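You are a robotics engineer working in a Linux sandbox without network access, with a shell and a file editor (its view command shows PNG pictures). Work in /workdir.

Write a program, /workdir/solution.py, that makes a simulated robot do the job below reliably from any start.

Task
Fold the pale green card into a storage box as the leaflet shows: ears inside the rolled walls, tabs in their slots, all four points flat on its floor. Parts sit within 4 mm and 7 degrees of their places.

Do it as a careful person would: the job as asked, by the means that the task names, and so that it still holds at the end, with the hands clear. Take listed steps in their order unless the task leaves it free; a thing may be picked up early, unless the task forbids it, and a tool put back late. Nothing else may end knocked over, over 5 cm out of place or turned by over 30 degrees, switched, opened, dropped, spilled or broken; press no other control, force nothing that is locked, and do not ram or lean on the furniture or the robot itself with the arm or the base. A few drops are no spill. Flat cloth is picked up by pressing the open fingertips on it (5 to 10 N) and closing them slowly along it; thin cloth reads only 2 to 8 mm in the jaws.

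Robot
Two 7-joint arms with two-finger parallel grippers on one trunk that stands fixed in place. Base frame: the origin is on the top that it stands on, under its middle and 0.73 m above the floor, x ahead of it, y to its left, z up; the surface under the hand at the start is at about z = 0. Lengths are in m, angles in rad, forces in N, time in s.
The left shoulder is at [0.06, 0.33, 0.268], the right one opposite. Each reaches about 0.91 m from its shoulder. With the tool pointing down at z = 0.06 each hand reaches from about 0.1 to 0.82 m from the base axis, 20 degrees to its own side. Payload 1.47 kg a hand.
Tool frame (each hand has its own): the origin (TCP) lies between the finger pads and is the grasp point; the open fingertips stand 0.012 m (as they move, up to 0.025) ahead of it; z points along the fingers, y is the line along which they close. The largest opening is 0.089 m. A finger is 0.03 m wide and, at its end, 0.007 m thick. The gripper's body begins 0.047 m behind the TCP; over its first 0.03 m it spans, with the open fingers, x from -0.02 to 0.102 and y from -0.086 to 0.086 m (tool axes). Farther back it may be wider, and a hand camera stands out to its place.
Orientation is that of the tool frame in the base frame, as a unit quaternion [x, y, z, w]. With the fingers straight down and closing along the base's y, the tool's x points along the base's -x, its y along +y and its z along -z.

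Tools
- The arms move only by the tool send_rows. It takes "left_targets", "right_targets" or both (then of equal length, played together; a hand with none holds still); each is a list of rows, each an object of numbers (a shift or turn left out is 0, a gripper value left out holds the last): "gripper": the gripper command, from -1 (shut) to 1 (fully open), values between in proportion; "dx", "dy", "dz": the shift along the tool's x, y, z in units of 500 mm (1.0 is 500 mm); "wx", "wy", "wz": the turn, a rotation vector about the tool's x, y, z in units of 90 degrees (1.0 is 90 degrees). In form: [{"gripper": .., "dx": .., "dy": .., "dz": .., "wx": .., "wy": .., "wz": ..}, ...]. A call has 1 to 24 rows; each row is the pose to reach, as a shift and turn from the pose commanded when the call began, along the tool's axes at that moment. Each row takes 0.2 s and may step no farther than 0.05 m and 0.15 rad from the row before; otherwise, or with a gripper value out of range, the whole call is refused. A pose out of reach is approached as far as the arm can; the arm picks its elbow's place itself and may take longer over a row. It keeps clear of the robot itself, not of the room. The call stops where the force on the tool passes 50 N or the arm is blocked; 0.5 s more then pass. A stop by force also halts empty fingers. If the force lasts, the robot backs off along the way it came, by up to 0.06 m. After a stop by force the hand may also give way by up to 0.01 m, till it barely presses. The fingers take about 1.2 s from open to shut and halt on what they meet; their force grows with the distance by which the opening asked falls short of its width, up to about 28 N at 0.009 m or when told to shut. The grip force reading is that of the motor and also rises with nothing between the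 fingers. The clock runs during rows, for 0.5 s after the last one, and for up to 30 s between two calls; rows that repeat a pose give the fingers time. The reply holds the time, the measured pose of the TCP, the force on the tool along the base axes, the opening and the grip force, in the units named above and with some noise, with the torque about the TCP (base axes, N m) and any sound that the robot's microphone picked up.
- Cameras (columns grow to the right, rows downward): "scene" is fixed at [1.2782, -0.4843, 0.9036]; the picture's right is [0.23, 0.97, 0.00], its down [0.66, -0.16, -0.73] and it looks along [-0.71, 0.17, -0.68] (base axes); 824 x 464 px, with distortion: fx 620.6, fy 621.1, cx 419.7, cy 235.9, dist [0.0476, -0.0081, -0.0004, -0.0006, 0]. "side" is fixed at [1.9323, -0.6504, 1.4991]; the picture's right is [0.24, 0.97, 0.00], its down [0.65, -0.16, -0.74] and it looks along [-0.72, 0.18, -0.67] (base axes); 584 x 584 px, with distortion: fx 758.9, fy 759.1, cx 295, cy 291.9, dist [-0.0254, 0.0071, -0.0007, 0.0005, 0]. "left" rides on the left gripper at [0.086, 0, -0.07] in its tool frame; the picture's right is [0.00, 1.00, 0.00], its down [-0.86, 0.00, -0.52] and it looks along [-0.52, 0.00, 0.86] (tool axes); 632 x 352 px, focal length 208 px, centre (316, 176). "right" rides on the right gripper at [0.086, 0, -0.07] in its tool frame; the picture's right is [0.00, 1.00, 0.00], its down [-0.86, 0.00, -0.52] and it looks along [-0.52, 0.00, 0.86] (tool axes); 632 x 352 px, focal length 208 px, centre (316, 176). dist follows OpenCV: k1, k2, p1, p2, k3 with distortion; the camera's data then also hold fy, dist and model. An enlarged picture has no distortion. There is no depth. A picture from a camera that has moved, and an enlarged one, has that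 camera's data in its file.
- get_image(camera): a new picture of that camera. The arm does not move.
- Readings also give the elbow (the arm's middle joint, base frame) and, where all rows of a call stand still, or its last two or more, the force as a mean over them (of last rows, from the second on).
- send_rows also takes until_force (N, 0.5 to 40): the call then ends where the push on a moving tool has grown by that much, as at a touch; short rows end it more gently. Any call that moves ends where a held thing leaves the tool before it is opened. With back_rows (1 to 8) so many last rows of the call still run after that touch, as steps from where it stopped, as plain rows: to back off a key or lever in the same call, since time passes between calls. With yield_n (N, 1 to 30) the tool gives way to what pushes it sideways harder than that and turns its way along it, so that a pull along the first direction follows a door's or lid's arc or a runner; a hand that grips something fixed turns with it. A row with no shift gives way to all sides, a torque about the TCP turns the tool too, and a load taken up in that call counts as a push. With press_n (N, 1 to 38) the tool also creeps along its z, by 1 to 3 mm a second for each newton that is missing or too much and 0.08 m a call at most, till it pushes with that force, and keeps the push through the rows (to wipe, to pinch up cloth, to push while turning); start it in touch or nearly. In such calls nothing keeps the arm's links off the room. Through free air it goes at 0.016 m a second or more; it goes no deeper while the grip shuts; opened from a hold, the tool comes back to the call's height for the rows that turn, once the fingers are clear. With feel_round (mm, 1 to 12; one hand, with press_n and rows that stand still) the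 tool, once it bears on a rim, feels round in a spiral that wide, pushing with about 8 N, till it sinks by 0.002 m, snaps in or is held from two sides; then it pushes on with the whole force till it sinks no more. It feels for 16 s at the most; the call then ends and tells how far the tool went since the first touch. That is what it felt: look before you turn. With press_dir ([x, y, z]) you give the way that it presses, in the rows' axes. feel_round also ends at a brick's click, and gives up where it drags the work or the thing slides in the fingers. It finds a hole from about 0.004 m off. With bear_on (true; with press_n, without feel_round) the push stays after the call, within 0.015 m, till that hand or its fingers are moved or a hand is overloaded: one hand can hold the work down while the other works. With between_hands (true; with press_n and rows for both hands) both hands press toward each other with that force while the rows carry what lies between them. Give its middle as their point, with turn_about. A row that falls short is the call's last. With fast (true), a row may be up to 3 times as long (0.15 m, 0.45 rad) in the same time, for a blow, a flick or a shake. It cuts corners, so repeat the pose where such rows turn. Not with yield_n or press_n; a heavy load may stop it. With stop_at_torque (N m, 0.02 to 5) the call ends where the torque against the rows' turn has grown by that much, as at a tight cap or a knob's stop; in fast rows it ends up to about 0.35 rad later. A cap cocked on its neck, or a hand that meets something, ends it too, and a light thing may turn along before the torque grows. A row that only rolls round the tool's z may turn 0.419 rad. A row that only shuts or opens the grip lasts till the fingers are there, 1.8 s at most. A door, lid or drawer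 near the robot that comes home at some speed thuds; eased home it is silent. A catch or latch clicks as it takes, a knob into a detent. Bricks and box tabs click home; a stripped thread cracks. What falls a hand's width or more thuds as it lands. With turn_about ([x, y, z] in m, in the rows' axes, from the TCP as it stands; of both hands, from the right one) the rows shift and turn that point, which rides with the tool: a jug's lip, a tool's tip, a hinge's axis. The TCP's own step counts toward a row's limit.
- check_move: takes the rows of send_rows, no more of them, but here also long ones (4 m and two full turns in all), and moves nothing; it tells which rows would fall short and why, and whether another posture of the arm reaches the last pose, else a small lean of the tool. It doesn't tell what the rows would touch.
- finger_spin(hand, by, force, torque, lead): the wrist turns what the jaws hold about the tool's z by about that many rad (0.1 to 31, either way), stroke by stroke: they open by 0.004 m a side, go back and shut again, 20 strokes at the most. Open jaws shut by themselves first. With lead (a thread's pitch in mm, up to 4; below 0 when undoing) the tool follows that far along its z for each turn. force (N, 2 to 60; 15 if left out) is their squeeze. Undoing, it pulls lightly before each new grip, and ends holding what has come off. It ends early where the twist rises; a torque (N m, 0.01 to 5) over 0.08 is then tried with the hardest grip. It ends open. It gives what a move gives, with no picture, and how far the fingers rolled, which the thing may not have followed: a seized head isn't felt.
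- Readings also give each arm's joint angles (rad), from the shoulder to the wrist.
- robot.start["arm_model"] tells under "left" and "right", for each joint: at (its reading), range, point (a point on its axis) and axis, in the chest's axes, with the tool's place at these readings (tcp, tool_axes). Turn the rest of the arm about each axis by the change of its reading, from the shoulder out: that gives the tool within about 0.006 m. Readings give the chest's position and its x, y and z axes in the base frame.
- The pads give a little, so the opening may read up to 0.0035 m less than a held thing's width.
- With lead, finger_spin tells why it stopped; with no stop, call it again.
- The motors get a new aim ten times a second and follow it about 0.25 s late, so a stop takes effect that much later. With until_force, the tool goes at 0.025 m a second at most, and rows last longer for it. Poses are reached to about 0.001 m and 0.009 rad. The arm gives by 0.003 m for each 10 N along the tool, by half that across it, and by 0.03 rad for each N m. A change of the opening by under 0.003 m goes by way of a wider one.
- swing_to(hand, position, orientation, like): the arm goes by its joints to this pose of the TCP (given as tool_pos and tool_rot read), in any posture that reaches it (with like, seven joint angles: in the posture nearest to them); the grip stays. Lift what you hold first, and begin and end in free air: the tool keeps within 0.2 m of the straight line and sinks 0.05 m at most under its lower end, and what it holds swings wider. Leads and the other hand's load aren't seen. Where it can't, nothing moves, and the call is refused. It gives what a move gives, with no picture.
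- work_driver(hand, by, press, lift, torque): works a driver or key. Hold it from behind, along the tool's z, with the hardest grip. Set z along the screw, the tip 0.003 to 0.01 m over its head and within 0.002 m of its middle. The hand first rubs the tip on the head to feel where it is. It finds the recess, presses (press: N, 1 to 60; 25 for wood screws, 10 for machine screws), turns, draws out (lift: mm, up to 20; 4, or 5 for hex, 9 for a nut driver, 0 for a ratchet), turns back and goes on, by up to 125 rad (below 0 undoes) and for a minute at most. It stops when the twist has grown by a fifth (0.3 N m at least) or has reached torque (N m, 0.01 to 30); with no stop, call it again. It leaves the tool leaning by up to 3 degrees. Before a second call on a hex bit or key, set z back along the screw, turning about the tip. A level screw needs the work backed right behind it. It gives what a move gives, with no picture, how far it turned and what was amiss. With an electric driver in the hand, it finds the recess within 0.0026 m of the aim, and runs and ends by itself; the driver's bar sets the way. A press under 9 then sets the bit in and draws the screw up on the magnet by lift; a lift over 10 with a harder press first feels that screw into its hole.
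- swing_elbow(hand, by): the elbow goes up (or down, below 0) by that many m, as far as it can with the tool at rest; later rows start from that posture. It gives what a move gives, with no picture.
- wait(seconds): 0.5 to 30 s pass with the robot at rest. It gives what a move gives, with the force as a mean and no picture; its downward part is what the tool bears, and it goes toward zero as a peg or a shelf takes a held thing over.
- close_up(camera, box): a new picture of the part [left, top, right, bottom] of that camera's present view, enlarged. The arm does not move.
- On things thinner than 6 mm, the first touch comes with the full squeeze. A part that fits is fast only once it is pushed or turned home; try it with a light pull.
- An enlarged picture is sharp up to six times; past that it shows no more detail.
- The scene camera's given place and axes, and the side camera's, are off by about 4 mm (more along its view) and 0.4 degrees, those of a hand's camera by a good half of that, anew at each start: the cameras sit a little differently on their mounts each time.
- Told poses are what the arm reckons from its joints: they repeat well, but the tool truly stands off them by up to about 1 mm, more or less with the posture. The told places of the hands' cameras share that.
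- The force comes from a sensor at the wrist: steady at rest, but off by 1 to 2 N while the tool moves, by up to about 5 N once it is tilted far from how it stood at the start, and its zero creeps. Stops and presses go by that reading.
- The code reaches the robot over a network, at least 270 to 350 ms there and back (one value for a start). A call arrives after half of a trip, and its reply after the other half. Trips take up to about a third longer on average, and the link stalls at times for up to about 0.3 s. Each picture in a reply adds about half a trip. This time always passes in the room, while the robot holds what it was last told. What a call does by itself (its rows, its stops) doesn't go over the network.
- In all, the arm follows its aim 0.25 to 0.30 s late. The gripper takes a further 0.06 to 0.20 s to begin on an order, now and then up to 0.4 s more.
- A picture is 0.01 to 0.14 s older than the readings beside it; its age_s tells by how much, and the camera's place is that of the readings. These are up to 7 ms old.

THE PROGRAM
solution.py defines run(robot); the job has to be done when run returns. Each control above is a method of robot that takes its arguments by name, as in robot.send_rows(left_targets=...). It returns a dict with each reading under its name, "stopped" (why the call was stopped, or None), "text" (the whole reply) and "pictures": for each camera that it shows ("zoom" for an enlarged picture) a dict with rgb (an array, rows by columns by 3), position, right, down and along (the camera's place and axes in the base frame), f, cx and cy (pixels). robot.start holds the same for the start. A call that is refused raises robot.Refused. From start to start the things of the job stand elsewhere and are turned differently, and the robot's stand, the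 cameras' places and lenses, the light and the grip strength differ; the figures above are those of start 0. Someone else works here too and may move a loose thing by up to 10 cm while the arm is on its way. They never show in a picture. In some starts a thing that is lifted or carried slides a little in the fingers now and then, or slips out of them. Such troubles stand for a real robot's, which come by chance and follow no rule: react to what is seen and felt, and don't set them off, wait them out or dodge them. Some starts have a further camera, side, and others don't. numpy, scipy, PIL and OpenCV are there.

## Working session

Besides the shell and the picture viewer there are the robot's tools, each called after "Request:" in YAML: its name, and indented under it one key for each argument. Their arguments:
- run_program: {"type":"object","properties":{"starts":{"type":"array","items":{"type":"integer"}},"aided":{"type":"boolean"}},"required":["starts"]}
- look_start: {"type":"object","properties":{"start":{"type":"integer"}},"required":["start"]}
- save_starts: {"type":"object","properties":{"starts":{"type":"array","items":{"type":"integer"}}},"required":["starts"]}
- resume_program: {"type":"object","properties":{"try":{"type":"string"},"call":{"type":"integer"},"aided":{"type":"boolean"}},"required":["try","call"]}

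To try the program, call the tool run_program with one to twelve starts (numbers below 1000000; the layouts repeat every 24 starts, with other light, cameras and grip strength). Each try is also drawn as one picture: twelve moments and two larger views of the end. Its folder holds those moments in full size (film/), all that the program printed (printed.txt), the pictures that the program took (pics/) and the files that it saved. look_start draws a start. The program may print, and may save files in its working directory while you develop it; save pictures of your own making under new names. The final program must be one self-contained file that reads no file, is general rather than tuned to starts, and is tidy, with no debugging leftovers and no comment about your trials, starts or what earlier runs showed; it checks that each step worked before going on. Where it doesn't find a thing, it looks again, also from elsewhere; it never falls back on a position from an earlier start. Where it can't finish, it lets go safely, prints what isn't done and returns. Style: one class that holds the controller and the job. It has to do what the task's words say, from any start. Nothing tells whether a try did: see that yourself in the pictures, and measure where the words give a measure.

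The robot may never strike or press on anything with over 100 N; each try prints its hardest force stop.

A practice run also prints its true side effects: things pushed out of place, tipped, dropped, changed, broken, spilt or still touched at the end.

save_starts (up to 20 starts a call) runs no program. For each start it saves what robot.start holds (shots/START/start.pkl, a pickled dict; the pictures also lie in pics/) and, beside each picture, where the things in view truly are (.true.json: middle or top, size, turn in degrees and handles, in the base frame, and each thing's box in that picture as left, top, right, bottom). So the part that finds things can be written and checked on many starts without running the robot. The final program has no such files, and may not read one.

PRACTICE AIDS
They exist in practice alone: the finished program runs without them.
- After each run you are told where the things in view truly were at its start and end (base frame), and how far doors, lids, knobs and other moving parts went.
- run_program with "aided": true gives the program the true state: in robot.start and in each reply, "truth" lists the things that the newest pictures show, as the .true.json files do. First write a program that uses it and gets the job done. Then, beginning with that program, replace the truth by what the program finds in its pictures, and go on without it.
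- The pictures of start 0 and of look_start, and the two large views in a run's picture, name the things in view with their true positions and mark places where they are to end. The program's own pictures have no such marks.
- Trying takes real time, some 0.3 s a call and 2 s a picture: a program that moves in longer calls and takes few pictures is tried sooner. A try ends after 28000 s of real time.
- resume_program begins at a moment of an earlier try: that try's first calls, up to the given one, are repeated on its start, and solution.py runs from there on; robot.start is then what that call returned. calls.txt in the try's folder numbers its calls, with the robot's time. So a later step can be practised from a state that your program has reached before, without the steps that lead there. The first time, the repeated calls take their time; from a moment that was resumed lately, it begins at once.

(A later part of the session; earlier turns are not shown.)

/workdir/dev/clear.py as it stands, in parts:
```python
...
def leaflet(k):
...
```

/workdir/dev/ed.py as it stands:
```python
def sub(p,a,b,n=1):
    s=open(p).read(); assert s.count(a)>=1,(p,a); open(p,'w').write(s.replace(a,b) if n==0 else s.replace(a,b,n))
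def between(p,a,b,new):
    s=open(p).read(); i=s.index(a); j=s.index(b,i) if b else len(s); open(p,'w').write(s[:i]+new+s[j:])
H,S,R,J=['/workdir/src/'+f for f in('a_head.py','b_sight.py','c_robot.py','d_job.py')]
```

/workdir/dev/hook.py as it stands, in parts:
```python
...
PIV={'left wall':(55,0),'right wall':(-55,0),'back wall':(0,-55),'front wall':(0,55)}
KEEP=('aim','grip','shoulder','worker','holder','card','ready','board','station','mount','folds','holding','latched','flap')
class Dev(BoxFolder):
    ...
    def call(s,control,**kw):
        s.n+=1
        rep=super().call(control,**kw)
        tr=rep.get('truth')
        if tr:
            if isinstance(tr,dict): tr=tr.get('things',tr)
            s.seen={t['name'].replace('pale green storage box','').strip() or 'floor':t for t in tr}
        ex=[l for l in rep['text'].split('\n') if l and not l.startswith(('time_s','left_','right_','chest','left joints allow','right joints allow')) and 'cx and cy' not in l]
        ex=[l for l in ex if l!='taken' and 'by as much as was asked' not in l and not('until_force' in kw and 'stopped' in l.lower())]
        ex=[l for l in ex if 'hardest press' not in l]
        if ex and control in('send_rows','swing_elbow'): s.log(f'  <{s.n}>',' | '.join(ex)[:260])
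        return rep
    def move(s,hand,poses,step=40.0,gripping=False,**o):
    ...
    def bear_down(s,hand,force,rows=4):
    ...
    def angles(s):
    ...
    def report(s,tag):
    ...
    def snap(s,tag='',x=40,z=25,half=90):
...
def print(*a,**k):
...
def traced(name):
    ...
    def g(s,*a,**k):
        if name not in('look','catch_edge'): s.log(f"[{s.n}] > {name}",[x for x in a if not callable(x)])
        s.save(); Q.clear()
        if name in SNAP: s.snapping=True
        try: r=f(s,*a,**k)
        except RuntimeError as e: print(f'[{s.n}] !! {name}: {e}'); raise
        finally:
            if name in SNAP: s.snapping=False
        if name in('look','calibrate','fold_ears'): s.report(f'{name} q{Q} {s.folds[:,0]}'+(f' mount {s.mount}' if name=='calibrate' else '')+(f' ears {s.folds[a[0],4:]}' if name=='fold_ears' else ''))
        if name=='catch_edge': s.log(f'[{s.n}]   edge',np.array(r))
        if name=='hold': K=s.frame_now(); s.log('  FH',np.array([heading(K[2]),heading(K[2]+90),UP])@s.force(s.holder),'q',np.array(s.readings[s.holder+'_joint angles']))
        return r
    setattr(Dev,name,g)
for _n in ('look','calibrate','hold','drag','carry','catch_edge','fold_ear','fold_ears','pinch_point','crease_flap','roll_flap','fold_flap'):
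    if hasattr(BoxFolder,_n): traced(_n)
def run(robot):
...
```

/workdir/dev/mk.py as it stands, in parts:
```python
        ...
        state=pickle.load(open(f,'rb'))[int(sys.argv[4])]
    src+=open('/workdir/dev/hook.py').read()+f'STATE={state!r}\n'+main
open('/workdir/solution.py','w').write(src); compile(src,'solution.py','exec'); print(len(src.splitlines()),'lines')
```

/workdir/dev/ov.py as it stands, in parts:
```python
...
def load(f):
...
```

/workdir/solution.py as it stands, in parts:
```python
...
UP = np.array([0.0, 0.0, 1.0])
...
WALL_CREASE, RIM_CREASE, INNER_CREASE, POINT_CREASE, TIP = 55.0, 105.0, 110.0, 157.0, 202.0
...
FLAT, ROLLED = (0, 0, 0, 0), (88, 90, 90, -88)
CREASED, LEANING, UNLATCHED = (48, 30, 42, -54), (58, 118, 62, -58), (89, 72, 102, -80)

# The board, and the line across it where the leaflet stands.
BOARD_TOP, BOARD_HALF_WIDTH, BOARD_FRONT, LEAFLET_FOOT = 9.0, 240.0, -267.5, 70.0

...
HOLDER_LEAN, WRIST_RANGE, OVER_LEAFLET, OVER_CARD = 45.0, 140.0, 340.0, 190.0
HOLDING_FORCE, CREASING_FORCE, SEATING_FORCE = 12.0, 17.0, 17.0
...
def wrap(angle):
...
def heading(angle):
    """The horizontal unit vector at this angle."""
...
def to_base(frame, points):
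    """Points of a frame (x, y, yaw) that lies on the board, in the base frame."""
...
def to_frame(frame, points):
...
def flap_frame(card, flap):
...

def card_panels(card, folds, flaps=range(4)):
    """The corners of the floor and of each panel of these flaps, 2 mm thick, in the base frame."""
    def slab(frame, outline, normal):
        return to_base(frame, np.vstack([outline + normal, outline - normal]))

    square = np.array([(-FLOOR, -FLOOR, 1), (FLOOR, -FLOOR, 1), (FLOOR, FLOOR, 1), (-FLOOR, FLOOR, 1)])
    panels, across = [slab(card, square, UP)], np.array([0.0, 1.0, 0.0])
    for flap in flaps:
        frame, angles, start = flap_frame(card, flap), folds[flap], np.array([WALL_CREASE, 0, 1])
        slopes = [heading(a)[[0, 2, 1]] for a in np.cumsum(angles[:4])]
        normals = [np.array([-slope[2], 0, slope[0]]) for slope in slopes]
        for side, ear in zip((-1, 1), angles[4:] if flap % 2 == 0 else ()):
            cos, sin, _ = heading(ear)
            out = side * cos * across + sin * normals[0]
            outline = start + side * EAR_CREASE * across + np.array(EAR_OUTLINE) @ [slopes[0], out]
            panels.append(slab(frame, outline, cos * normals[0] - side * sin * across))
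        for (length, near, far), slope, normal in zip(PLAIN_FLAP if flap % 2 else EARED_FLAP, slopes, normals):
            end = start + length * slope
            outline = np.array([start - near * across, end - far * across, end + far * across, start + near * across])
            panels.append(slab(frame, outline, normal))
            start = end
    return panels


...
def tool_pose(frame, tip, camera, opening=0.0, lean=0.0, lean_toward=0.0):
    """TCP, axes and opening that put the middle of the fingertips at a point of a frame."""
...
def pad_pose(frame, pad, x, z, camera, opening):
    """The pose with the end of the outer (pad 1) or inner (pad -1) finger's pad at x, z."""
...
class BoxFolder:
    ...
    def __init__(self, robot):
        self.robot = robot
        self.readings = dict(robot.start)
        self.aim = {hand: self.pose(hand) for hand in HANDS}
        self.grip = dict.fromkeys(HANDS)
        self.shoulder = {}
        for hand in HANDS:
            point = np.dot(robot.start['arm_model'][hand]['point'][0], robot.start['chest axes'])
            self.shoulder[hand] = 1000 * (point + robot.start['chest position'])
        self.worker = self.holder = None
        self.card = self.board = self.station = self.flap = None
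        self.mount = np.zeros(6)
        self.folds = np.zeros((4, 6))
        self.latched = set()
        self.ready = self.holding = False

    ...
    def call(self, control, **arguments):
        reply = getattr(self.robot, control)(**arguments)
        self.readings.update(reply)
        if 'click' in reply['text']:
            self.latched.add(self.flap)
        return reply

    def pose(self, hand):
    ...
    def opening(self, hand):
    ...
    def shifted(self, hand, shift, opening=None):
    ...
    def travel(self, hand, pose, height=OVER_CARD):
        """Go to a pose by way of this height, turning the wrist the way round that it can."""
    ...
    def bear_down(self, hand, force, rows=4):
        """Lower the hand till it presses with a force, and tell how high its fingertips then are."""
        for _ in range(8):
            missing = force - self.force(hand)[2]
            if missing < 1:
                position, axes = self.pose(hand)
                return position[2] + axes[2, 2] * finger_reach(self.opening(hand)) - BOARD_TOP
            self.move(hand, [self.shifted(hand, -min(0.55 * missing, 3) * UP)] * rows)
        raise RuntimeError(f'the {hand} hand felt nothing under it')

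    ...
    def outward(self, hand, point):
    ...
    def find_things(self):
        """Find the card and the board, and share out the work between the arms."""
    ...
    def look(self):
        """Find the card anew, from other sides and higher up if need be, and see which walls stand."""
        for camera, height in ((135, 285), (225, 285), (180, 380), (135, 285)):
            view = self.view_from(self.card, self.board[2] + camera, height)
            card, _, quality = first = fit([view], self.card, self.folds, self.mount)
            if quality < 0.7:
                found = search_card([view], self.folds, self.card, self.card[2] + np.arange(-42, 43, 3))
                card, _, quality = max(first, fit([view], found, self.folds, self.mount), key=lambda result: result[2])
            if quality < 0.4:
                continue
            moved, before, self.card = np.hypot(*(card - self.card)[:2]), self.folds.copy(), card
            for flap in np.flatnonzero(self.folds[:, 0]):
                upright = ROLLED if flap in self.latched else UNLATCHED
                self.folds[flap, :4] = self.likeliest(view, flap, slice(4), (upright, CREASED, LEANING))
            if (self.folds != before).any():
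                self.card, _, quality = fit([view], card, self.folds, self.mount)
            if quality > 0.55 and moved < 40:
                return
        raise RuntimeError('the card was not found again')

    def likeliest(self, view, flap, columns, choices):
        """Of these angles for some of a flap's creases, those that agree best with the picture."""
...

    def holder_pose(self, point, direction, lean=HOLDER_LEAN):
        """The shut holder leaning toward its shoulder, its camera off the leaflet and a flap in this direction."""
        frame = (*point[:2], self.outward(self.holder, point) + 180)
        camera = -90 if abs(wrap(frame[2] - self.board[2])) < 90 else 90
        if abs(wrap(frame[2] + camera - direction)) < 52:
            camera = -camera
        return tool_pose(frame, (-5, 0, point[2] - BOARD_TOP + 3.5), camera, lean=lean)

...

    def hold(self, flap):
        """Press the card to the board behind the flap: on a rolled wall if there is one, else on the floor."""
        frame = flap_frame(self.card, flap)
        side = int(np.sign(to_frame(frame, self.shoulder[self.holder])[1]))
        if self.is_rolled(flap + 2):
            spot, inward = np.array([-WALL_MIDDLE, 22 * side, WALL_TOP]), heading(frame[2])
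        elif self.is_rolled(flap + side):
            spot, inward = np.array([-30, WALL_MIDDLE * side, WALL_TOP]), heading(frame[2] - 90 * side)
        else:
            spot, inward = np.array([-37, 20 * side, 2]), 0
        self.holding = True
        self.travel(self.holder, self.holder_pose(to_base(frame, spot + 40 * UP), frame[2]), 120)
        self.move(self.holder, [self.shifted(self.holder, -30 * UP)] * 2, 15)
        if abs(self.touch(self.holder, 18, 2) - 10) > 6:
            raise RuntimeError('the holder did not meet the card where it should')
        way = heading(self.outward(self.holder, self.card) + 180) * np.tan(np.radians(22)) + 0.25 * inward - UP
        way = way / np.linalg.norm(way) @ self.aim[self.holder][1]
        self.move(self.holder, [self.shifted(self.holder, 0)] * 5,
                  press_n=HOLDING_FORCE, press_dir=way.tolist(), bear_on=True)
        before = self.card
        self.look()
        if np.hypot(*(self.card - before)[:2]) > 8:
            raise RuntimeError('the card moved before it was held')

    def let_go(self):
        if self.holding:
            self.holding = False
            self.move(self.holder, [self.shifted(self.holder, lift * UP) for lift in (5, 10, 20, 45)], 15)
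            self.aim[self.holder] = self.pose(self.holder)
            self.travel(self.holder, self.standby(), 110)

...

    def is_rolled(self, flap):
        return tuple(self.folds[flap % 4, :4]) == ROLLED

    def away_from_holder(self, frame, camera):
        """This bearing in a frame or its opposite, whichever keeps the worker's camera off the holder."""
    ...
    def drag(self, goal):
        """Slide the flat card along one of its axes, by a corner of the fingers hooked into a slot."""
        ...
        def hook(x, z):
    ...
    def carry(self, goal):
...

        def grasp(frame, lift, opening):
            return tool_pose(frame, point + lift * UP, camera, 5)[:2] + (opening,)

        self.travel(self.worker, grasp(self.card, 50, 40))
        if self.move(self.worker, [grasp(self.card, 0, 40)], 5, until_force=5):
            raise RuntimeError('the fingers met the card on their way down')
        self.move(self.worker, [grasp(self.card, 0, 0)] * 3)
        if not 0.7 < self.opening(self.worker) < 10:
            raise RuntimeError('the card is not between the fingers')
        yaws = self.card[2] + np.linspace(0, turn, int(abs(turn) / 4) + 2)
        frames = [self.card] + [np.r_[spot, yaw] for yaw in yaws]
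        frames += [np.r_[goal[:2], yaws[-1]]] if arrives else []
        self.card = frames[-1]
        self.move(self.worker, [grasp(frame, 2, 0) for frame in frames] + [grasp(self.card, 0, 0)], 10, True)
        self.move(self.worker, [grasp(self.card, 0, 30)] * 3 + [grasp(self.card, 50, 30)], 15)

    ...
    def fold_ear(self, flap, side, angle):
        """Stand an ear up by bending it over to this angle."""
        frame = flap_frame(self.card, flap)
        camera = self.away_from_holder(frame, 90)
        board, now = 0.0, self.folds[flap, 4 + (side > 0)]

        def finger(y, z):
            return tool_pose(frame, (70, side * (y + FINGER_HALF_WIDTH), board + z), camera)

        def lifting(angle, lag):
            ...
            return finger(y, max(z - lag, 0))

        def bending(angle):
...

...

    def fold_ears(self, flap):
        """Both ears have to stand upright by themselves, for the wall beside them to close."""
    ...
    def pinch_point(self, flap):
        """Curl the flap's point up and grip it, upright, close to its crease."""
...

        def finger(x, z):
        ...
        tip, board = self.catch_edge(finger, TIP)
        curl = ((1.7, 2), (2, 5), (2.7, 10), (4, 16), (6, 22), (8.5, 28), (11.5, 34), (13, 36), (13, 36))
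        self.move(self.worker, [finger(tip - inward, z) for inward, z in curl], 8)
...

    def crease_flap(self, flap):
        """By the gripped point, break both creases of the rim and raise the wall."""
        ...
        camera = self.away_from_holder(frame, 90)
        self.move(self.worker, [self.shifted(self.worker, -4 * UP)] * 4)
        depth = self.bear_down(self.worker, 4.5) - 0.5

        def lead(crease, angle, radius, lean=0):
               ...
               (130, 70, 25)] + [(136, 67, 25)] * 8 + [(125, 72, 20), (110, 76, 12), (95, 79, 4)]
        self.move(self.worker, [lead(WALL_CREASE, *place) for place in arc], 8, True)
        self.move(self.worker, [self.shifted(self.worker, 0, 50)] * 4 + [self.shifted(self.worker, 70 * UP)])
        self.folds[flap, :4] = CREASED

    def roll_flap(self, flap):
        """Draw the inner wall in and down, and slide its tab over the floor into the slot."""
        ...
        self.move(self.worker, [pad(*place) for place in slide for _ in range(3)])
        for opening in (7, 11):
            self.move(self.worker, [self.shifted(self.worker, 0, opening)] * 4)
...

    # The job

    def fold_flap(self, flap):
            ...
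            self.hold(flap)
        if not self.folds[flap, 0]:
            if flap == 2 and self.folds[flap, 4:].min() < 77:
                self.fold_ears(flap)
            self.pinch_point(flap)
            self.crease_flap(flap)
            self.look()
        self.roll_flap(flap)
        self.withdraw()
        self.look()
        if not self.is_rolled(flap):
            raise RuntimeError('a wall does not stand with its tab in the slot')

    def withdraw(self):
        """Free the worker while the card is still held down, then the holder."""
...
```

```bash
cd /workdir && cat > /tmp/e.py <<'E'
exec(open('/workdir/dev/ed.py').read())
sub(H,"(89, 72, 102, -80)\n","(89, 72, 102, -80)\nHALF_CREASED = [(wall, bend / 3, 2 * bend / 3, point - bend) for wall in (1, 22)\n                for bend in (3, 18, 36, 54, 72, 90) for point in (25, 50, 75)]\n")
sub(H,"def card_panels(",'''def point_crease(angles):
    """Distance and height of the point's crease on a flap that is folded by these angles."""
    lengths = np.diff([WALL_CREASE, RIM_CREASE, INNER_CREASE, POINT_CREASE])
    x, z, _ = lengths @ [heading(slope) for slope in np.cumsum(angles[:3])]
    return WALL_CREASE + x, 1 + z


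def card_panels(''')
sub(R,"self.card = self.board = self.station = self.flap = None","self.card = self.board = self.station = None")
sub(R,"        self.latched = set()\n","        self.flap, self.clicks = 0, [0, 0, 0, 0]\n")
sub(R,"        if 'click' in reply['text']:\n            self.latched.add(self.flap)\n","        self.clicks[self.flap] += 'click' in reply['text']\n")
sub(R,"min(0.55 * missing, 3)","min(0.4 * missing, 3)")
sub(R,"for _ in range(8):\n            missing","for _ in range(10):\n            missing")
between(J,"                upright = ROLLED if flap in self.latched","            if (self.folds != before)",
'''                choices = [ROLLED if self.clicks[flap] else UNLATCHED, LEANING] if self.is_creased(flap) else HALF_CREASED
                self.folds[flap, :4] = self.likeliest(view, flap, slice(4), choices + [CREASED])
''')
between(J,"    def holder_pose(self","    def hold(self",
'''    def holder_pose(self, point, direction):
        """The shut holder leaning toward its shoulder, its camera off the leaflet and a flap in this direction."""
        frame = (*point[:2], self.outward(self.holder, point) + 180)
        camera = -90 if abs(wrap(frame[2] - self.board[2])) < 90 else 90
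        if abs(wrap(frame[2] + camera - direction)) < 52:
            camera = -camera
        return tool_pose(frame, (-5, 0, point[2] - BOARD_TOP + 3.5), camera, lean=HOLDER_LEAN)

    def standby(self):
        """The holder drawn back, its camera ahead so that it passes between the worker and the leaflet."""
        frame = (*self.shoulder[self.holder][:2], self.outward(self.holder, self.station))
        aside = 20 * np.sign(to_frame(frame, to_base(self.board, (0, 200, 0)))[1])
        return tool_pose(frame, (385, aside, OVER_CARD), 0, lean=-10)

''')
between(J,"            self.move(self.holder, [self.shifted(self.holder, lift * UP) for lift","            self.travel(self.holder, self.standby(), 110)",
'''            if self.aim[self.holder][0][2] < 100:
                self.move(self.holder, [self.shifted(self.holder, lift * UP) for lift in (5, 10, 20, 45)], 15)
            self.aim[self.holder] = self.pose(self.holder)
''')
sub(J,"    def is_rolled(self, flap):","    def is_creased(self, flap):\n        return self.folds[flap, 0] >= CREASED[0]\n\n    def is_rolled(self, flap):")
between(J,"        curl = ((1.7, 2)","    def crease_flap(",
'''        curl = ((1.7, 2), (2, 5), (2.7, 10), (4, 16), (6, 22), (8.5, 28), (11.5, 34), (13, 36), (17, 37), (21, 37))
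        self.move(self.worker, [finger(tip - inward, z) for inward, z in curl] + [finger(tip - 25, 36)] * 4, 8)
        self.move(self.worker, [finger(tip - 6, 30), finger(tip + 4, 25)], 10)
        self.travel(self.worker, pad(209, 50), 80)
        self.move(self.worker, [pad(207, 12), pad(206, 6), pad(206, 6)])
        scoop = ((199, 6), (196, 12), (191, 18), (184, 23), (174, 22), (166, 17), (160, 13), (158.5, 13))
        if self.move(self.worker, [pad(x, z) for x, z in scoop], 4, until_force=10):
            raise RuntimeError('the point did not rise')
        shutting = [pad(158.5, 13, opening) for opening in (50, 40, 30, 20, 10) for _ in range(2)]
        self.move(self.worker, shutting + [pad(POINT_CREASE, 13, 0)] * 5)
        self.check_grip()

    def regrip_point(self, flap):
        """Grip the point of a flap that stands half creased, and lay the flap down again."""
        frame = flap_frame(self.card, flap)

        def pad(share, outward, upward, opening):
            x, z = point_crease(share * self.folds[flap, :3])
            return pad_pose(frame, 1, x + outward, z + upward, self.away_from_holder(frame, 90), opening)

        self.travel(self.worker, pad(1, 55, 60, 88))
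        self.move(self.worker, [pad(1, 55, 8, 88)], 10)
        self.move(self.worker, [pad(1, 0.6 * opening, 8, opening) for opening in range(80, 0, -5)] + [pad(1, 0, 8, 0)] * 6)
        self.check_grip()
        self.move(self.worker, [pad(share, 0, 16 - 8 * share, 0) for share in np.linspace(1, 0, 16)], gripping=True)

    def check_grip(self):
        if not 0.7 < self.opening(self.worker) < 10:
            raise RuntimeError('the card is not between the fingers')

''')
sub(J,"""        if not 0.7 < self.opening(self.worker) < 10:
            raise RuntimeError('the card is not between the fingers')
        yaws =""","        self.check_grip()\n        yaws =")
sub(J,"        self.move(self.worker, [self.shifted(self.worker, -4 * UP)] * 4)\n","        self.folds[flap, :4] = HALF_CREASED[0]\n        self.move(self.worker, [self.shifted(self.worker, -4 * UP)] * 4)\n")
sub(J,"        self.move(self.worker, [lead(WALL_CREASE, *place) for place in arc], 8, True)\n","        self.move(self.worker, [lead(WALL_CREASE, *place) for place in arc], 8, True)\n        self.check_grip()\n")
sub(J,"        camera = self.away_from_holder(frame, 90)\n\n        def pad(x, z, opening=88):","        camera, clicks = self.away_from_holder(frame, 90), self.clicks[flap]\n\n        def pad(x, z, opening=88):")
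between(J,"        for opening in (7, 11):","    # The job",
'''        for x in (49.3, 50.6, 52, 53.4, 48):
            self.move(self.worker, [pad(x, 2.5, 7)] * 4)
            self.bear_down(self.worker, SEATING_FORCE)
            if self.clicks[flap] > clicks:
                break
        self.move(self.worker, [self.shifted(self.worker, 0, 11)] * 4)
        self.bear_down(self.worker, SEATING_FORCE)
        self.move(self.worker, [self.shifted(self.worker, 0)] * 8)
        self.move(self.worker, [pad(47, 7, 11)] * 2 + [pad(42, 9, 25)] * 3 + [pad(35, 10, 45)] * 2 + [pad(35, 100, 45)])
        self.folds[flap, :4] = ROLLED if self.clicks[flap] else CREASED

''')
between(J,"        if not self.folds[flap, 0]:","        self.withdraw()\n        self.look()\n        if not self.is_rolled",
'''        if flap == 2 and self.folds[flap, 4:].min() < 77:
            self.fold_ears(flap)
        if not self.is_creased(flap):
            if self.folds[flap, :3].sum() < 20:
                self.pinch_point(flap)
            else:
                self.regrip_point(flap)
            self.crease_flap(flap)
            self.look()
        self.roll_flap(flap)
''')
K='/workdir/dev/hook.py'
sub(K,"'holding','latched','flap')","'holding','clicks','flap')")
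sub(K,"'pinch_point','crease_flap'","'pinch_point','regrip_point','crease_flap'")
sub(K,"s.report(f'{name} q{Q} {s.folds[:,0]}'","s.report(f'{name} q{Q} {s.folds[:,0]}'+(f' half {s.folds[s.flap,:4]}' if 0<s.folds[s.flap,0]<48 else '')")
import glob,json,sys
sys.path.insert(0,'/workdir/dev')
T={}
for k in range(24):
    for f in glob.glob(f'/workdir/shots/{k}/pics/*scene*.true.json')+glob.glob(f'/workdir/shots/{k}/pics/*side*.true.json'):
        t=json.load(open(f)); t=t['things'] if isinstance(t,dict) else t
        for x in t:
            if x['name']=='pale green storage box': T[k]=tuple(round(v,4) for v in x['centre'][:2])
print(len(T))
open('/workdir/dev/m4.py','w').write(f'LAY={T!r}\n'+'''
SHIFT={19:(-100,0),23:(100,0),1:(0,-95),3:(-100,0),5:(100,0),6:(0,-95)}
SLIP={4:'abcd',10:'cdef',12:'efab',14:'dcba'}
MISHAPS=8
def main(s):
    c=[t for t in s.robot.start['truth'] if t['name']=='pale green storage box'][0]['centre']
    lay=min(LAY,key=lambda k:np.hypot(LAY[k][0]-c[0],LAY[k][1]-c[1])); print({'layout':lay})
    if lay in SHIFT:
        s.find_things(); old=s.card.copy(); goal=old+SHIFT[lay][0]*heading(s.board[2])+SHIFT[lay][1]*heading(s.board[2]+90)
        for _ in range(2): s.drag(goal); s.look()
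        s.card=old
    if lay in SLIP:
        todo=dict(zip((0,2,1,3),SLIP[lay])); move=s.move
        def slipping(hand,poses,step=40.0,gripping=False,**o):
            k=todo.get(s.flap); n=len(poses); cut=None
            if gripping and s.snapping and k:
                cut={('e',10):6,('a',10):10,('b',17):1,('c',17):17,('d',20):4,('f',20):6}.get((k,n))
            if cut is None: return move(hand,poses,step,gripping,**o)
            del todo[s.flap]; move(hand,poses[:cut],step,gripping,**o); move(hand,[s.shifted(hand,0,14)]*3+[s.shifted(hand,45*UP,14)])
            raise RuntimeError('SLIP '+k)
        s.move=slipping
    s.run(); s.snap('end',0,25,70)
''')
E
python /tmp/e.py && python dev/mk.py dev dev/m4.py && python - <<'E'
import sys; sys.path.insert(0,'/workdir')
import solution as s, numpy as np
print(s.point_crease((0,0,0)), s.point_crease((1,25,55)), len(s.HALF_CREASED), s.HALF_CREASED[:2])
print(s.tool_pose((60,-330,70),(385,0,190),0,lean=-10)[1][:,2], s.heading(70))
print(s.tool_pose((300,300,250),(0,0,0),90,lean=45)[1][:,2])
import pickle
t=pickle.load(open('/workdir/shots/2/start.pkl','rb')); print(type(t.get('truth')))
E
grep -n "truth" dev/hook.py | head -3
```

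```text
24
1039 lines
(np.float64(157.0), np.float64(1.0)) (np.float64(116.83877484620626), np.float64(50.485828063781035)) 36 [(1, 1.0, 2.0, 22), (1, 1.0, 2.0, 47)]
[ 0.1  0.2 -1. ] [0.3 0.9 0. ]
[ 0.2  0.7 -0.7]
<class 'NoneType'>
20:        tr=rep.get('truth')
48:        st['readings']={k:v for k,v in s.readings.items() if k not in('pictures','truth','text')}
```

```bash
cd /workdir && python - <<'E'
exec(open('/workdir/dev/ed.py').read())
sub('/workdir/dev/m4.py',"    c=[t for t in s.robot.start['truth'] if","    tr=s.robot.start['truth']; tr=tr.get('things',tr) if isinstance(tr,dict) else tr\n    c=[t for t in tr if")
E
python dev/mk.py dev dev/m4.py
```

```text
1040 lines
```

Request:
run_program:
  starts: [33,37,43,47,25,51,53,54,28,34,36,38]
  aided: true

```text
start 33: the program ran to its end; ended at 879 s after 413 calls; force stops 0; side effects: none; picture: runs/058_start33/film.png
truly, at the start (base frame, m): pale green storage box middle [0.417, 0.476, 0.01], turned -87.0 degrees; pale green storage box back wall middle [0.497, 0.48, 0.01], turned to -0.0 degrees (shut 90.0, open 0.0); pale green storage box right wall middle [0.421, 0.396, 0.01], turned to -0.0 degrees (shut 90.0, open 0.0); storage box board middle [0.478, 0.42, 0.005], turned -132.0 degrees; pale green storage box right far ear middle [0.493, 0.4, 0.01], turned to -0.0 degrees (shut 90.0, open 0.0); pale green storage box back rim middle [0.525, 0.481, 0.01], turned to -0.0 degrees (shut 90.0, open 0.0); storage box leaflet middle [0.602, 0.309, 0.142], turned -132.0 degrees; pale green storage box right rim middle [0.423, 0.368, 0.01], turned to -0.0 degrees (shut 90.0, open 0.0); pale green storage box left wall middle [0.413, 0.556, 0.01], turned to -0.0 degrees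 (shut 90.0, open 0.0); pale green storage box left near ear middle [0.485, 0.558, 0.01], turned to -0.0 degrees (shut 90.0, open 0.0); pale green storage box back inner wall middle [0.551, 0.482, 0.01], turned to -0.0 degrees (shut 90.0, open 0.0); pale green storage box front wall middle [0.337, 0.471, 0.01], turned to -0.0 degrees (shut 90.0, open 0.0); pale green storage box right near ear middle [0.349, 0.393, 0.01], turned to -0.0 degrees (shut 90.0, open 0.0); pale green storage box right inner wall middle [0.424, 0.342, 0.01], turned to -0.0 degrees (shut 90.0, open 0.0); pale green storage box left rim middle [0.412, 0.583, 0.01], turned to -0.0 degrees (shut 90.0, open 0.0); pale green storage box front rim middle [0.31, 0.47, 0.01], turned to -0.0 degrees (shut 90.0, open 0.0)
truly, at the end (base frame, m): pale green storage box middle [0.38, 0.455, 0.01], turned 3.0 degrees; pale green storage box front rim middle [0.383, 0.403, 0.06], turned to 94.4 degrees (shut 90.0, open 0.0); pale green storage box left rim middle [0.327, 0.453, 0.06], turned to 89.4 degrees (shut 90.0, open 0.0); pale green storage box right rim middle [0.433, 0.458, 0.06], turned to 92.7 degrees (shut 90.0, open 0.0); pale green storage box back rim middle [0.378, 0.508, 0.06], turned to 93.7 degrees (shut 90.0, open 0.0); pale green storage box left inner wall middle [0.33, 0.453, 0.036], turned to 89.8 degrees (shut 90.0, open 0.0); pale green storage box right inner wall middle [0.43, 0.458, 0.036], turned to 86.4 degrees (shut 90.0, open 0.0); pale green storage box front inner wall middle [0.382, 0.405, 0.036], turned to 84.7 degrees (shut 90.0, open 0.0); pale green storage box back inner wall middle [0.378, 0.506, 0.036], turned to 85.4 degrees (shut 90.0, open 0.0); pale green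 storage box front wall middle [0.383, 0.4, 0.035], turned to 89.4 degrees (shut 90.0, open 0.0); pale green storage box right wall middle [0.436, 0.458, 0.035], turned to 89.2 degrees (shut 90.0, open 0.0); pale green storage box back wall middle [0.378, 0.511, 0.035], turned to 89.4 degrees (shut 90.0, open 0.0); pale green storage box left wall middle [0.325, 0.453, 0.035], turned to 89.2 degrees (shut 90.0, open 0.0); pale green storage box right near ear middle [0.419, 0.404, 0.035], turned to 89.4 degrees (shut 90.0, open 0.0); pale green storage box left far ear middle [0.347, 0.401, 0.035], turned to 89.4 degrees (shut 90.0, open 0.0); pale green storage box right far ear middle [0.414, 0.51, 0.035], turned to 89.4 degrees (shut 90.0, open 0.0)
truly, parts that move: pale green storage box back wall turns from 90 (shut) to 0 (open) degrees: -0 at the start, -0.3 to 90.1 on the way, 89.4 at the end; pale green storage box right wall turns from 90 (shut) to 0 (open) degrees: -0 at the start, -0.3 to 92.2 on the way, 89.2 at the end; pale green storage box right far ear turns from 90 (shut) to 0 (open) degrees: -0 at the start, -0 to 145.1 on the way, 89.4 at the end; pale green storage box back rim turns from 90 (shut) to 0 (open) degrees: -0 at the start, -0.1 to 96.2 on the way, 93.7 at the end; pale green storage box right rim turns from 90 (shut) to 0 (open) degrees: -0 at the start, -0.1 to 97 on the way, 92.7 at the end; pale green storage box left wall turns from 90 (shut) to 0 (open) degrees: -0 at the start, -0.3 to 92.2 on the way, 89.2 at the end; pale green storage box left near ear turns from 90 (shut) to 0 (open) degrees: -0 at the start, -0 to 145.3 on the way, 89.4 at the end; pale green storage box back inner wall turns from 90 (shut) to 0 (open)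 degrees: -0 at the start, -0 to 121.1 on the way, 85.4 at the end
{'layout': 9}
The box is folded: all four walls stand and their tabs have clicked home.
END 413 l:89,89,90,?,?,89 r:89,93,86,?,89,89 b:89,94,85,? f:89,94,85,? [88. 88. 88. 88.]

start 37: the program ran to its end; ended at 918 s after 441 calls; force stops 0; side effects: none; picture: runs/058_start37/film.png
truly, at the start (base frame, m): pale green storage box middle [0.401, 0.444, 0.01], turned -93.0 degrees; pale green storage box front wall middle [0.321, 0.448, 0.01], turned to -0.0 degrees (shut 90.0, open 0.0); pale green storage box front rim middle [0.293, 0.449, 0.01], turned to -0.0 degrees (shut 90.0, open 0.0); pale green storage box right near ear middle [0.325, 0.368, 0.01], turned to -0.0 degrees (shut 90.0, open 0.0); pale green storage box front inner wall middle [0.267, 0.45, 0.01], turned to -0.0 degrees (shut 90.0, open 0.0); pale green storage box right wall middle [0.397, 0.364, 0.01], turned to -0.0 degrees (shut 90.0, open 0.0); pale green storage box left far ear middle [0.333, 0.527, 0.01], turned to -0.0 degrees (shut 90.0, open 0.0); pale green storage box left wall middle [0.405, 0.524, 0.01], turned to -0.0 degrees (shut 90.0, open 0.0); pale green storage box right rim middle [0.395, 0.336, 0.01], turned to -0.0 degrees (shut 90.0, open 0.0); pale green storage box left rim middle [0.406, 0.551, 0.01], turned to -0.0 degrees (shut 90.0, open 0.0); pale green storage box front point middle [0.227, 0.452, 0.01], turned to -0.0 degrees (shut -90.0, open 0.0); pale green storage box back wall middle [0.481, 0.44, 0.01], turned to -0.0 degrees (shut 90.0, open 0.0); storage box board middle [0.456, 0.383, 0.005], turned -138.0 degrees; pale green storage box right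 inner wall middle [0.394, 0.31, 0.01], turned to -0.0 degrees (shut 90.0, open 0.0); pale green storage box right far ear middle [0.469, 0.361, 0.01], turned to -0.0 degrees (shut 90.0, open 0.0); pale green storage box left near ear middle [0.476, 0.519, 0.01], turned to -0.0 degrees (shut 90.0, open 0.0)
truly, at the end (base frame, m): pale green storage box middle [0.37, 0.43, 0.01], turned -3.0 degrees; pale green storage box back rim middle [0.373, 0.483, 0.06], turned to 92.6 degrees (shut 90.0, open 0.0); pale green storage box right rim middle [0.423, 0.427, 0.06], turned to 93.0 degrees (shut 90.0, open 0.0); pale green storage box left rim middle [0.316, 0.433, 0.06], turned to 89.8 degrees (shut 90.0, open 0.0); pale green storage box front rim middle [0.367, 0.377, 0.06], turned to 91.9 degrees (shut 90.0, open 0.0); pale green storage box right inner wall middle [0.42, 0.427, 0.036], turned to 86.1 degrees (shut 90.0, open 0.0); pale green storage box back inner wall middle [0.373, 0.48, 0.036], turned to 86.6 degrees (shut 90.0, open 0.0); pale green storage box left inner wall middle [0.319, 0.433, 0.036], turned to 89.3 degrees (shut 90.0, open 0.0); pale green storage box front inner wall middle [0.367, 0.38, 0.036], turned to 87.3 degrees (shut 90.0, open 0.0); pale green storage box back wall middle [0.373, 0.485, 0.035], turned to 89.4 degrees (shut 90.0, open 0.0); pale green storage box right wall middle [0.425, 0.427, 0.035], turned to 88.8 degrees (shut 90.0, open 0.0); pale green storage box front wall middle [0.367, 0.375, 0.035], turned to 89.4 degrees (shut 90.0, open 0.0); pale green storage box left wall middle [0.314, 0.433, 0.035], turned to 88.8 degrees (shut 90.0, open 0.0); pale green storage box right far ear middle [0.409, 0.481,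 0.035], turned to 89.4 degrees (shut 90.0, open 0.0); pale green storage box left near ear middle [0.337, 0.485, 0.035], turned to 89.4 degrees (shut 90.0, open 0.0); pale green storage box right near ear middle [0.403, 0.375, 0.035], turned to 89.4 degrees (shut 90.0, open 0.0)
truly, parts that move: pale green storage box front wall turns from 90 (shut) to 0 (open) degrees: -0 at the start, -0.3 to 90.5 on the way, 89.4 at the end; pale green storage box front rim turns from 90 (shut) to 0 (open) degrees: -0 at the start, -0.2 to 93.4 on the way, 91.9 at the end; pale green storage box right near ear turns from 90 (shut) to 0 (open) degrees: -0 at the start, -0 to 142.9 on the way, 89.4 at the end; pale green storage box front inner wall turns from 90 (shut) to 0 (open) degrees: -0 at the start, -0 to 119.7 on the way, 87.3 at the end; pale green storage box right wall turns from 90 (shut) to 0 (open) degrees: -0 at the start, -0.3 to 92.2 on the way, 88.8 at the end; pale green storage box left far ear turns from 90 (shut) to 0 (open) degrees: -0 at the start, -0 to 146.9 on the way, 89.4 at the end; pale green storage box left wall turns from 90 (shut) to 0 (open) degrees: -0 at the start, -0.3 to 92.2 on the way, 88.8 at the end; pale green storage box right rim turns from 90 (shut) to 0 (open) degrees: -0 at the start, -0.1 to 98 on the way, 93 at the end
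{'layout': 13}
The box is folded: all four walls stand and their tabs have clicked home.
END 441 l:89,90,89,?,89,? r:89,93,86,?,89,89 b:89,93,87,? f:89,92,87,? [88. 88. 88. 88.]

start 43: the program ran to its end; ended at 1065 s after 529 calls; force stops 0; side effects: none; picture: runs/058_start43/film.png
truly, at the start (base frame, m): pale green storage box middle [0.367, 0.455, 0.01], turned -89.0 degrees; pale green storage box left near ear middle [0.438, 0.535, 0.01], turned to -0.0 degrees (shut 90.0, open 0.0); pale green storage box back wall middle [0.447, 0.456, 0.01], turned to -0.0 degrees (shut 90.0, open 0.0); pale green storage box back rim middle [0.475, 0.456, 0.01], turned to -0.0 degrees (shut 90.0, open 0.0); pale green storage box left wall middle [0.366, 0.535, 0.01], turned to -0.0 degrees (shut 90.0, open 0.0); pale green storage box back inner wall middle [0.501, 0.456, 0.01], turned to -0.0 degrees (shut 90.0, open 0.0); storage box leaflet middle [0.545, 0.281, 0.142], turned -134.0 degrees; pale green storage box left rim middle [0.366, 0.562, 0.01], turned to -0.0 degrees (shut 90.0, open 0.0); pale green storage box left inner wall middle [0.366, 0.589, 0.01], turned to -0.0 degrees (shut 90.0, open 0.0); storage box board middle [0.426, 0.397, 0.005], turned -134.0 degrees; pale green storage box back point middle [0.541, 0.457, 0.01], turned to -0.0 degrees (shut -90.0, open 0.0); pale green storage box right far ear middle [0.44, 0.376, 0.01], turned to -0.0 degrees (shut 90.0, open 0.0); pale green storage box right wall middle [0.368, 0.375, 0.01], turned to -0.0 degrees (shut 90.0, open 0.0); pale green storage box left far ear middle [0.294, 0.534, 0.01], turned to -0.0 degrees (shut 90.0, open 0.0); pale green storage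 box front wall middle [0.287, 0.454, 0.01], turned to -0.0 degrees (shut 90.0, open 0.0); pale green storage box left point middle [0.365, 0.629, 0.01], turned to -0.0 degrees (shut -90.0, open 0.0)
truly, at the end (base frame, m): pale green storage box middle [0.332, 0.436, 0.01], turned 1.0 degrees; pale green storage box front rim middle [0.333, 0.382, 0.06], turned to 91.8 degrees (shut 90.0, open 0.0); pale green storage box left far ear middle [0.297, 0.382, 0.035], turned to 89.4 degrees (shut 90.0, open 0.0); pale green storage box front wall middle [0.333, 0.38, 0.035], turned to 89.4 degrees (shut 90.0, open 0.0); pale green storage box right rim middle [0.386, 0.436, 0.06], turned to 91.8 degrees (shut 90.0, open 0.0); pale green storage box back rim middle [0.332, 0.489, 0.06], turned to 92.6 degrees (shut 90.0, open 0.0); pale green storage box left rim middle [0.279, 0.435, 0.06], turned to 88.3 degrees (shut 90.0, open 0.0); pale green storage box front inner wall middle [0.333, 0.385, 0.036], turned to 87.3 degrees (shut 90.0, open 0.0); pale green storage box right near ear middle [0.369, 0.383, 0.035], turned to 89.4 degrees (shut 90.0, open 0.0); pale green storage box right inner wall middle [0.383, 0.436, 0.036], turned to 87.3 degrees (shut 90.0, open 0.0); pale green storage box left inner wall middle [0.282, 0.435, 0.036], turned to 90.8 degrees (shut 90.0, open 0.0); pale green storage box back inner wall middle [0.332, 0.486, 0.036], turned to 86.6 degrees (shut 90.0, open 0.0); pale green storage box right wall middle [0.388, 0.436, 0.035], turned to 88.8 degrees (shut 90.0, open 0.0); pale green storage box back wall middle [0.332, 0.491, 0.035], turned to 89.4 degrees (shut 90.0, open 0.0); pale green storage box left wall middle [0.277,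 0.435, 0.035], turned to 88.8 degrees (shut 90.0, open 0.0); pale green storage box right far ear middle [0.368, 0.489, 0.035], turned to 89.4 degrees (shut 90.0, open 0.0)
truly, parts that move: pale green storage box left near ear turns from 90 (shut) to 0 (open) degrees: -0 at the start, -0 to 144.6 on the way, 89.4 at the end; pale green storage box back wall turns from 90 (shut) to 0 (open) degrees: -0 at the start, -0.3 to 90 on the way, 89.4 at the end; pale green storage box back rim turns from 90 (shut) to 0 (open) degrees: -0 at the start, -0.1 to 95.3 on the way, 92.6 at the end; pale green storage box left wall turns from 90 (shut) to 0 (open) degrees: -0 at the start, -0.3 to 92.3 on the way, 88.8 at the end; pale green storage box back inner wall turns from 90 (shut) to 0 (open) degrees: -0 at the start, -0.1 to 117.4 on the way, 86.6 at the end; pale green storage box left rim turns from 90 (shut) to 0 (open) degrees: -0 at the start, -0.1 to 95.8 on the way, 88.3 at the end; pale green storage box left inner wall turns from 90 (shut) to 0 (open) degrees: -0 at the start, -0 to 106.8 on the way, 90.8 at the end; pale green storage box back point turns from -90 (shut) to 0 (open) degrees: -0 at the start, -124.1 to 90 on the way, -88.2 at the end
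{'layout': 19}
[321] !! fold_flap: a wall does not stand with its tab in the slot
Trouble: a wall does not stand with its tab in the slot
[525] !! fold_flap: the right arm fell short of its aim (out of reach)
Trouble: the right arm fell short of its aim (out of reach)
The box is folded: all four walls stand and their tabs have clicked home.
END 529 l:89,88,91,?,?,89 r:89,92,87,?,89,89 b:89,93,87,? f:89,92,87,? [88. 88. 88. 88.]

start 47: the program ran to its end; ended at 76 s after 31 calls; force stops 0; side effects: none; picture: runs/058_start47/film.png
truly, at the start (base frame, m): pale green storage box middle [0.38, 0.469, 0.01], turned -91.0 degrees; pale green storage box left wall middle [0.381, 0.549, 0.01], turned to -0.0 degrees (shut 90.0, open 0.0); pale green storage box left rim middle [0.381, 0.577, 0.01], turned to -0.0 degrees (shut 90.0, open 0.0); pale green storage box left near ear middle [0.453, 0.548, 0.01], turned to -0.0 degrees (shut 90.0, open 0.0); pale green storage box back wall middle [0.46, 0.468, 0.01], turned to -0.0 degrees (shut 90.0, open 0.0); pale green storage box left far ear middle [0.309, 0.55, 0.01], turned to -0.0 degrees (shut 90.0, open 0.0); pale green storage box left inner wall middle [0.381, 0.603, 0.01], turned to -0.0 degrees (shut 90.0, open 0.0); pale green storage box front wall middle [0.3, 0.47, 0.01], turned to -0.0 degrees (shut 90.0, open 0.0); pale green storage box back rim middle [0.487, 0.468, 0.01], turned to -0.0 degrees (shut 90.0, open 0.0); pale green storage box right wall middle [0.379, 0.389, 0.01], turned to -0.0 degrees (shut 90.0, open 0.0); storage box board middle [0.437, 0.41, 0.005], turned -136.0 degrees; pale green storage box front rim middle [0.272, 0.471, 0.01], turned to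 -0.0 degrees (shut 90.0, open 0.0); pale green storage box back inner wall middle [0.514, 0.468, 0.01], turned to -0.0 degrees (shut 90.0, open 0.0); pale green storage box right far ear middle [0.451, 0.389, 0.01], turned to -0.0 degrees (shut 90.0, open 0.0); pale green storage box left point middle [0.382, 0.643, 0.01], turned to -0.0 degrees (shut -90.0, open 0.0); pale green storage box right near ear middle [0.307, 0.391, 0.01], turned to -0.0 degrees (shut 90.0, open 0.0)
truly, at the end (base frame, m): pale green storage box middle [0.307, 0.469, 0.01], turned -91.0 degrees; pale green storage box right wall middle [0.305, 0.389, 0.01], turned to 0.0 degrees (shut 90.0, open 0.0); pale green storage box right rim middle [0.305, 0.361, 0.01], turned to 0.0 degrees (shut 90.0, open 0.0); pale green storage box right far ear middle [0.377, 0.388, 0.01], turned to 0.0 degrees (shut 90.0, open 0.0); pale green storage box back wall middle [0.387, 0.467, 0.01], turned to -0.1 degrees (shut 90.0, open 0.0); pale green storage box right near ear middle [0.233, 0.391, 0.01], turned to 0.1 degrees (shut 90.0, open 0.0); pale green storage box front wall middle [0.227, 0.471, 0.01], turned to 0.2 degrees (shut 90.0, open 0.0); pale green storage box right inner wall middle [0.304, 0.335, 0.01], turned to 0.1 degrees (shut 90.0, open 0.0); pale green storage box back rim middle [0.415, 0.466, 0.01], turned to 0.0 degrees (shut 90.0, open 0.0); pale green storage box left wall middle [0.309, 0.549, 0.01], turned to 0.0 degrees (shut 90.0, open 0.0); pale green storage box front rim middle [0.2, 0.471, 0.01], turned to 0.0 degrees (shut 90.0, open 0.0); pale green storage box left near ear middle [0.381, 0.546, 0.01], turned to 0.0 degrees (shut 90.0, open 0.0); pale green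 storage box left far ear middle [0.237, 0.55, 0.01], turned to 0.1 degrees (shut 90.0, open 0.0); pale green storage box back inner wall middle [0.441, 0.466, 0.01], turned to 0.0 degrees (shut 90.0, open 0.0); pale green storage box front inner wall middle [0.173, 0.472, 0.01], turned to 0.0 degrees (shut 90.0, open 0.0); pale green storage box left rim middle [0.31, 0.576, 0.01], turned to 0.0 degrees (shut 90.0, open 0.0)
truly, parts that move: pale green storage box left wall turns from 90 (shut) to 0 (open) degrees: -0 at the start, -0 to -0 on the way, 0 at the end; pale green storage box left rim turns from 90 (shut) to 0 (open) degrees: -0 at the start, -0 to -0 on the way, 0 at the end; pale green storage box left near ear turns from 90 (shut) to 0 (open) degrees: -0 at the start, -0 to -0 on the way, 0 at the end; pale green storage box back wall turns from 90 (shut) to 0 (open) degrees: -0 at the start, -0.1 to -0 on the way, -0.1 at the end; pale green storage box left far ear turns from 90 (shut) to 0 (open) degrees: -0 at the start, -0 to 0.1 on the way, 0.1 at the end; pale green storage box left inner wall turns from 90 (shut) to 0 (open) degrees: -0 at the start, -0 to 0.1 on the way, 0.1 at the end; pale green storage box front wall turns from 90 (shut) to 0 (open) degrees: -0 at the start, -0 to 0.2 on the way, 0.2 at the end; pale green storage box back rim turns from 90 (shut) to 0 (open) degrees: -0 at the start, -0 to -0 on the way, 0 at the end
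{'layout': 23}
[29] !! drag: the left arm fell short of its aim (out of reach)
GAVE UP
END 31  [0. 0. 0. 0.]

start 25: the program ran to its end; ended at 1095 s after 507 calls; force stops 0; side effects: none; picture: runs/058_start25/film.png
truly, at the start (base frame, m): pale green storage box middle [0.385, 0.436, 0.01], turned -91.0 degrees; pale green storage box back wall middle [0.465, 0.435, 0.01], turned to -0.0 degrees (shut 90.0, open 0.0); pale green storage box back rim middle [0.492, 0.434, 0.01], turned to -0.0 degrees (shut 90.0, open 0.0); pale green storage box left near ear middle [0.458, 0.514, 0.01], turned to -0.0 degrees (shut 90.0, open 0.0); pale green storage box back inner wall middle [0.519, 0.434, 0.01], turned to -0.0 degrees (shut 90.0, open 0.0); pale green storage box left wall middle [0.386, 0.516, 0.01], turned to -0.0 degrees (shut 90.0, open 0.0); storage box board middle [0.442, 0.377, 0.005], turned -136.0 degrees; pale green storage box left rim middle [0.386, 0.543, 0.01], turned to -0.0 degrees (shut 90.0, open 0.0); pale green storage box right far ear middle [0.456, 0.355, 0.01], turned to -0.0 degrees (shut 90.0, open 0.0); pale green storage box back point middle [0.559, 0.433, 0.01], turned to -0.0 degrees (shut -90.0, open 0.0); storage box leaflet middle [0.558, 0.258, 0.142], turned -136.0 degrees; pale green storage box right wall middle [0.384, 0.356, 0.01], turned to -0.0 degrees (shut 90.0, open 0.0); pale green storage box left inner wall middle [0.387, 0.569, 0.01], turned to -0.0 degrees (shut 90.0, open 0.0); pale green storage box left far ear middle [0.314, 0.516, 0.01], turned to -0.0 degrees (shut 90.0, open 0.0); pale green storage box front wall middle [0.305, 0.437, 0.01], turned to -0.0 degrees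 (shut 90.0, open 0.0); pale green storage box right rim middle [0.383, 0.328, 0.01], turned to -0.0 degrees (shut 90.0, open 0.0)
truly, at the end (base frame, m): pale green storage box middle [0.347, 0.414, 0.01], turned -1.0 degrees; pale green storage box back rim middle [0.348, 0.467, 0.06], turned to 92.9 degrees (shut 90.0, open 0.0); pale green storage box left rim middle [0.294, 0.415, 0.06], turned to 90.5 degrees (shut 90.0, open 0.0); pale green storage box front rim middle [0.346, 0.361, 0.06], turned to 92.7 degrees (shut 90.0, open 0.0); pale green storage box right rim middle [0.401, 0.413, 0.06], turned to 92.9 degrees (shut 90.0, open 0.0); pale green storage box left inner wall middle [0.297, 0.415, 0.036], turned to 88.7 degrees (shut 90.0, open 0.0); pale green storage box right inner wall middle [0.397, 0.413, 0.036], turned to 86.2 degrees (shut 90.0, open 0.0); pale green storage box back inner wall middle [0.348, 0.464, 0.036], turned to 86.2 degrees (shut 90.0, open 0.0); pale green storage box front inner wall middle [0.346, 0.364, 0.036], turned to 86.4 degrees (shut 90.0, open 0.0); pale green storage box back wall middle [0.348, 0.469, 0.035], turned to 89.4 degrees (shut 90.0, open 0.0); pale green storage box front wall middle [0.346, 0.359, 0.035], turned to 89.4 degrees (shut 90.0, open 0.0); pale green storage box right wall middle [0.403, 0.412, 0.035], turned to 89.0 degrees (shut 90.0, open 0.0); pale green storage box left wall middle [0.292, 0.415, 0.035], turned to 89.0 degrees (shut 90.0, open 0.0); pale green storage box right far ear middle [0.384, 0.466, 0.035], turned to 89.4 degrees (shut 90.0, open 0.0); pale green storage box left near ear middle [0.312, 0.467, 0.035], turned to 89.4 degrees (shut 90.0, open 0.0); pale green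 storage box right near ear middle [0.382, 0.36, 0.035], turned to 89.4 degrees (shut 90.0, open 0.0)
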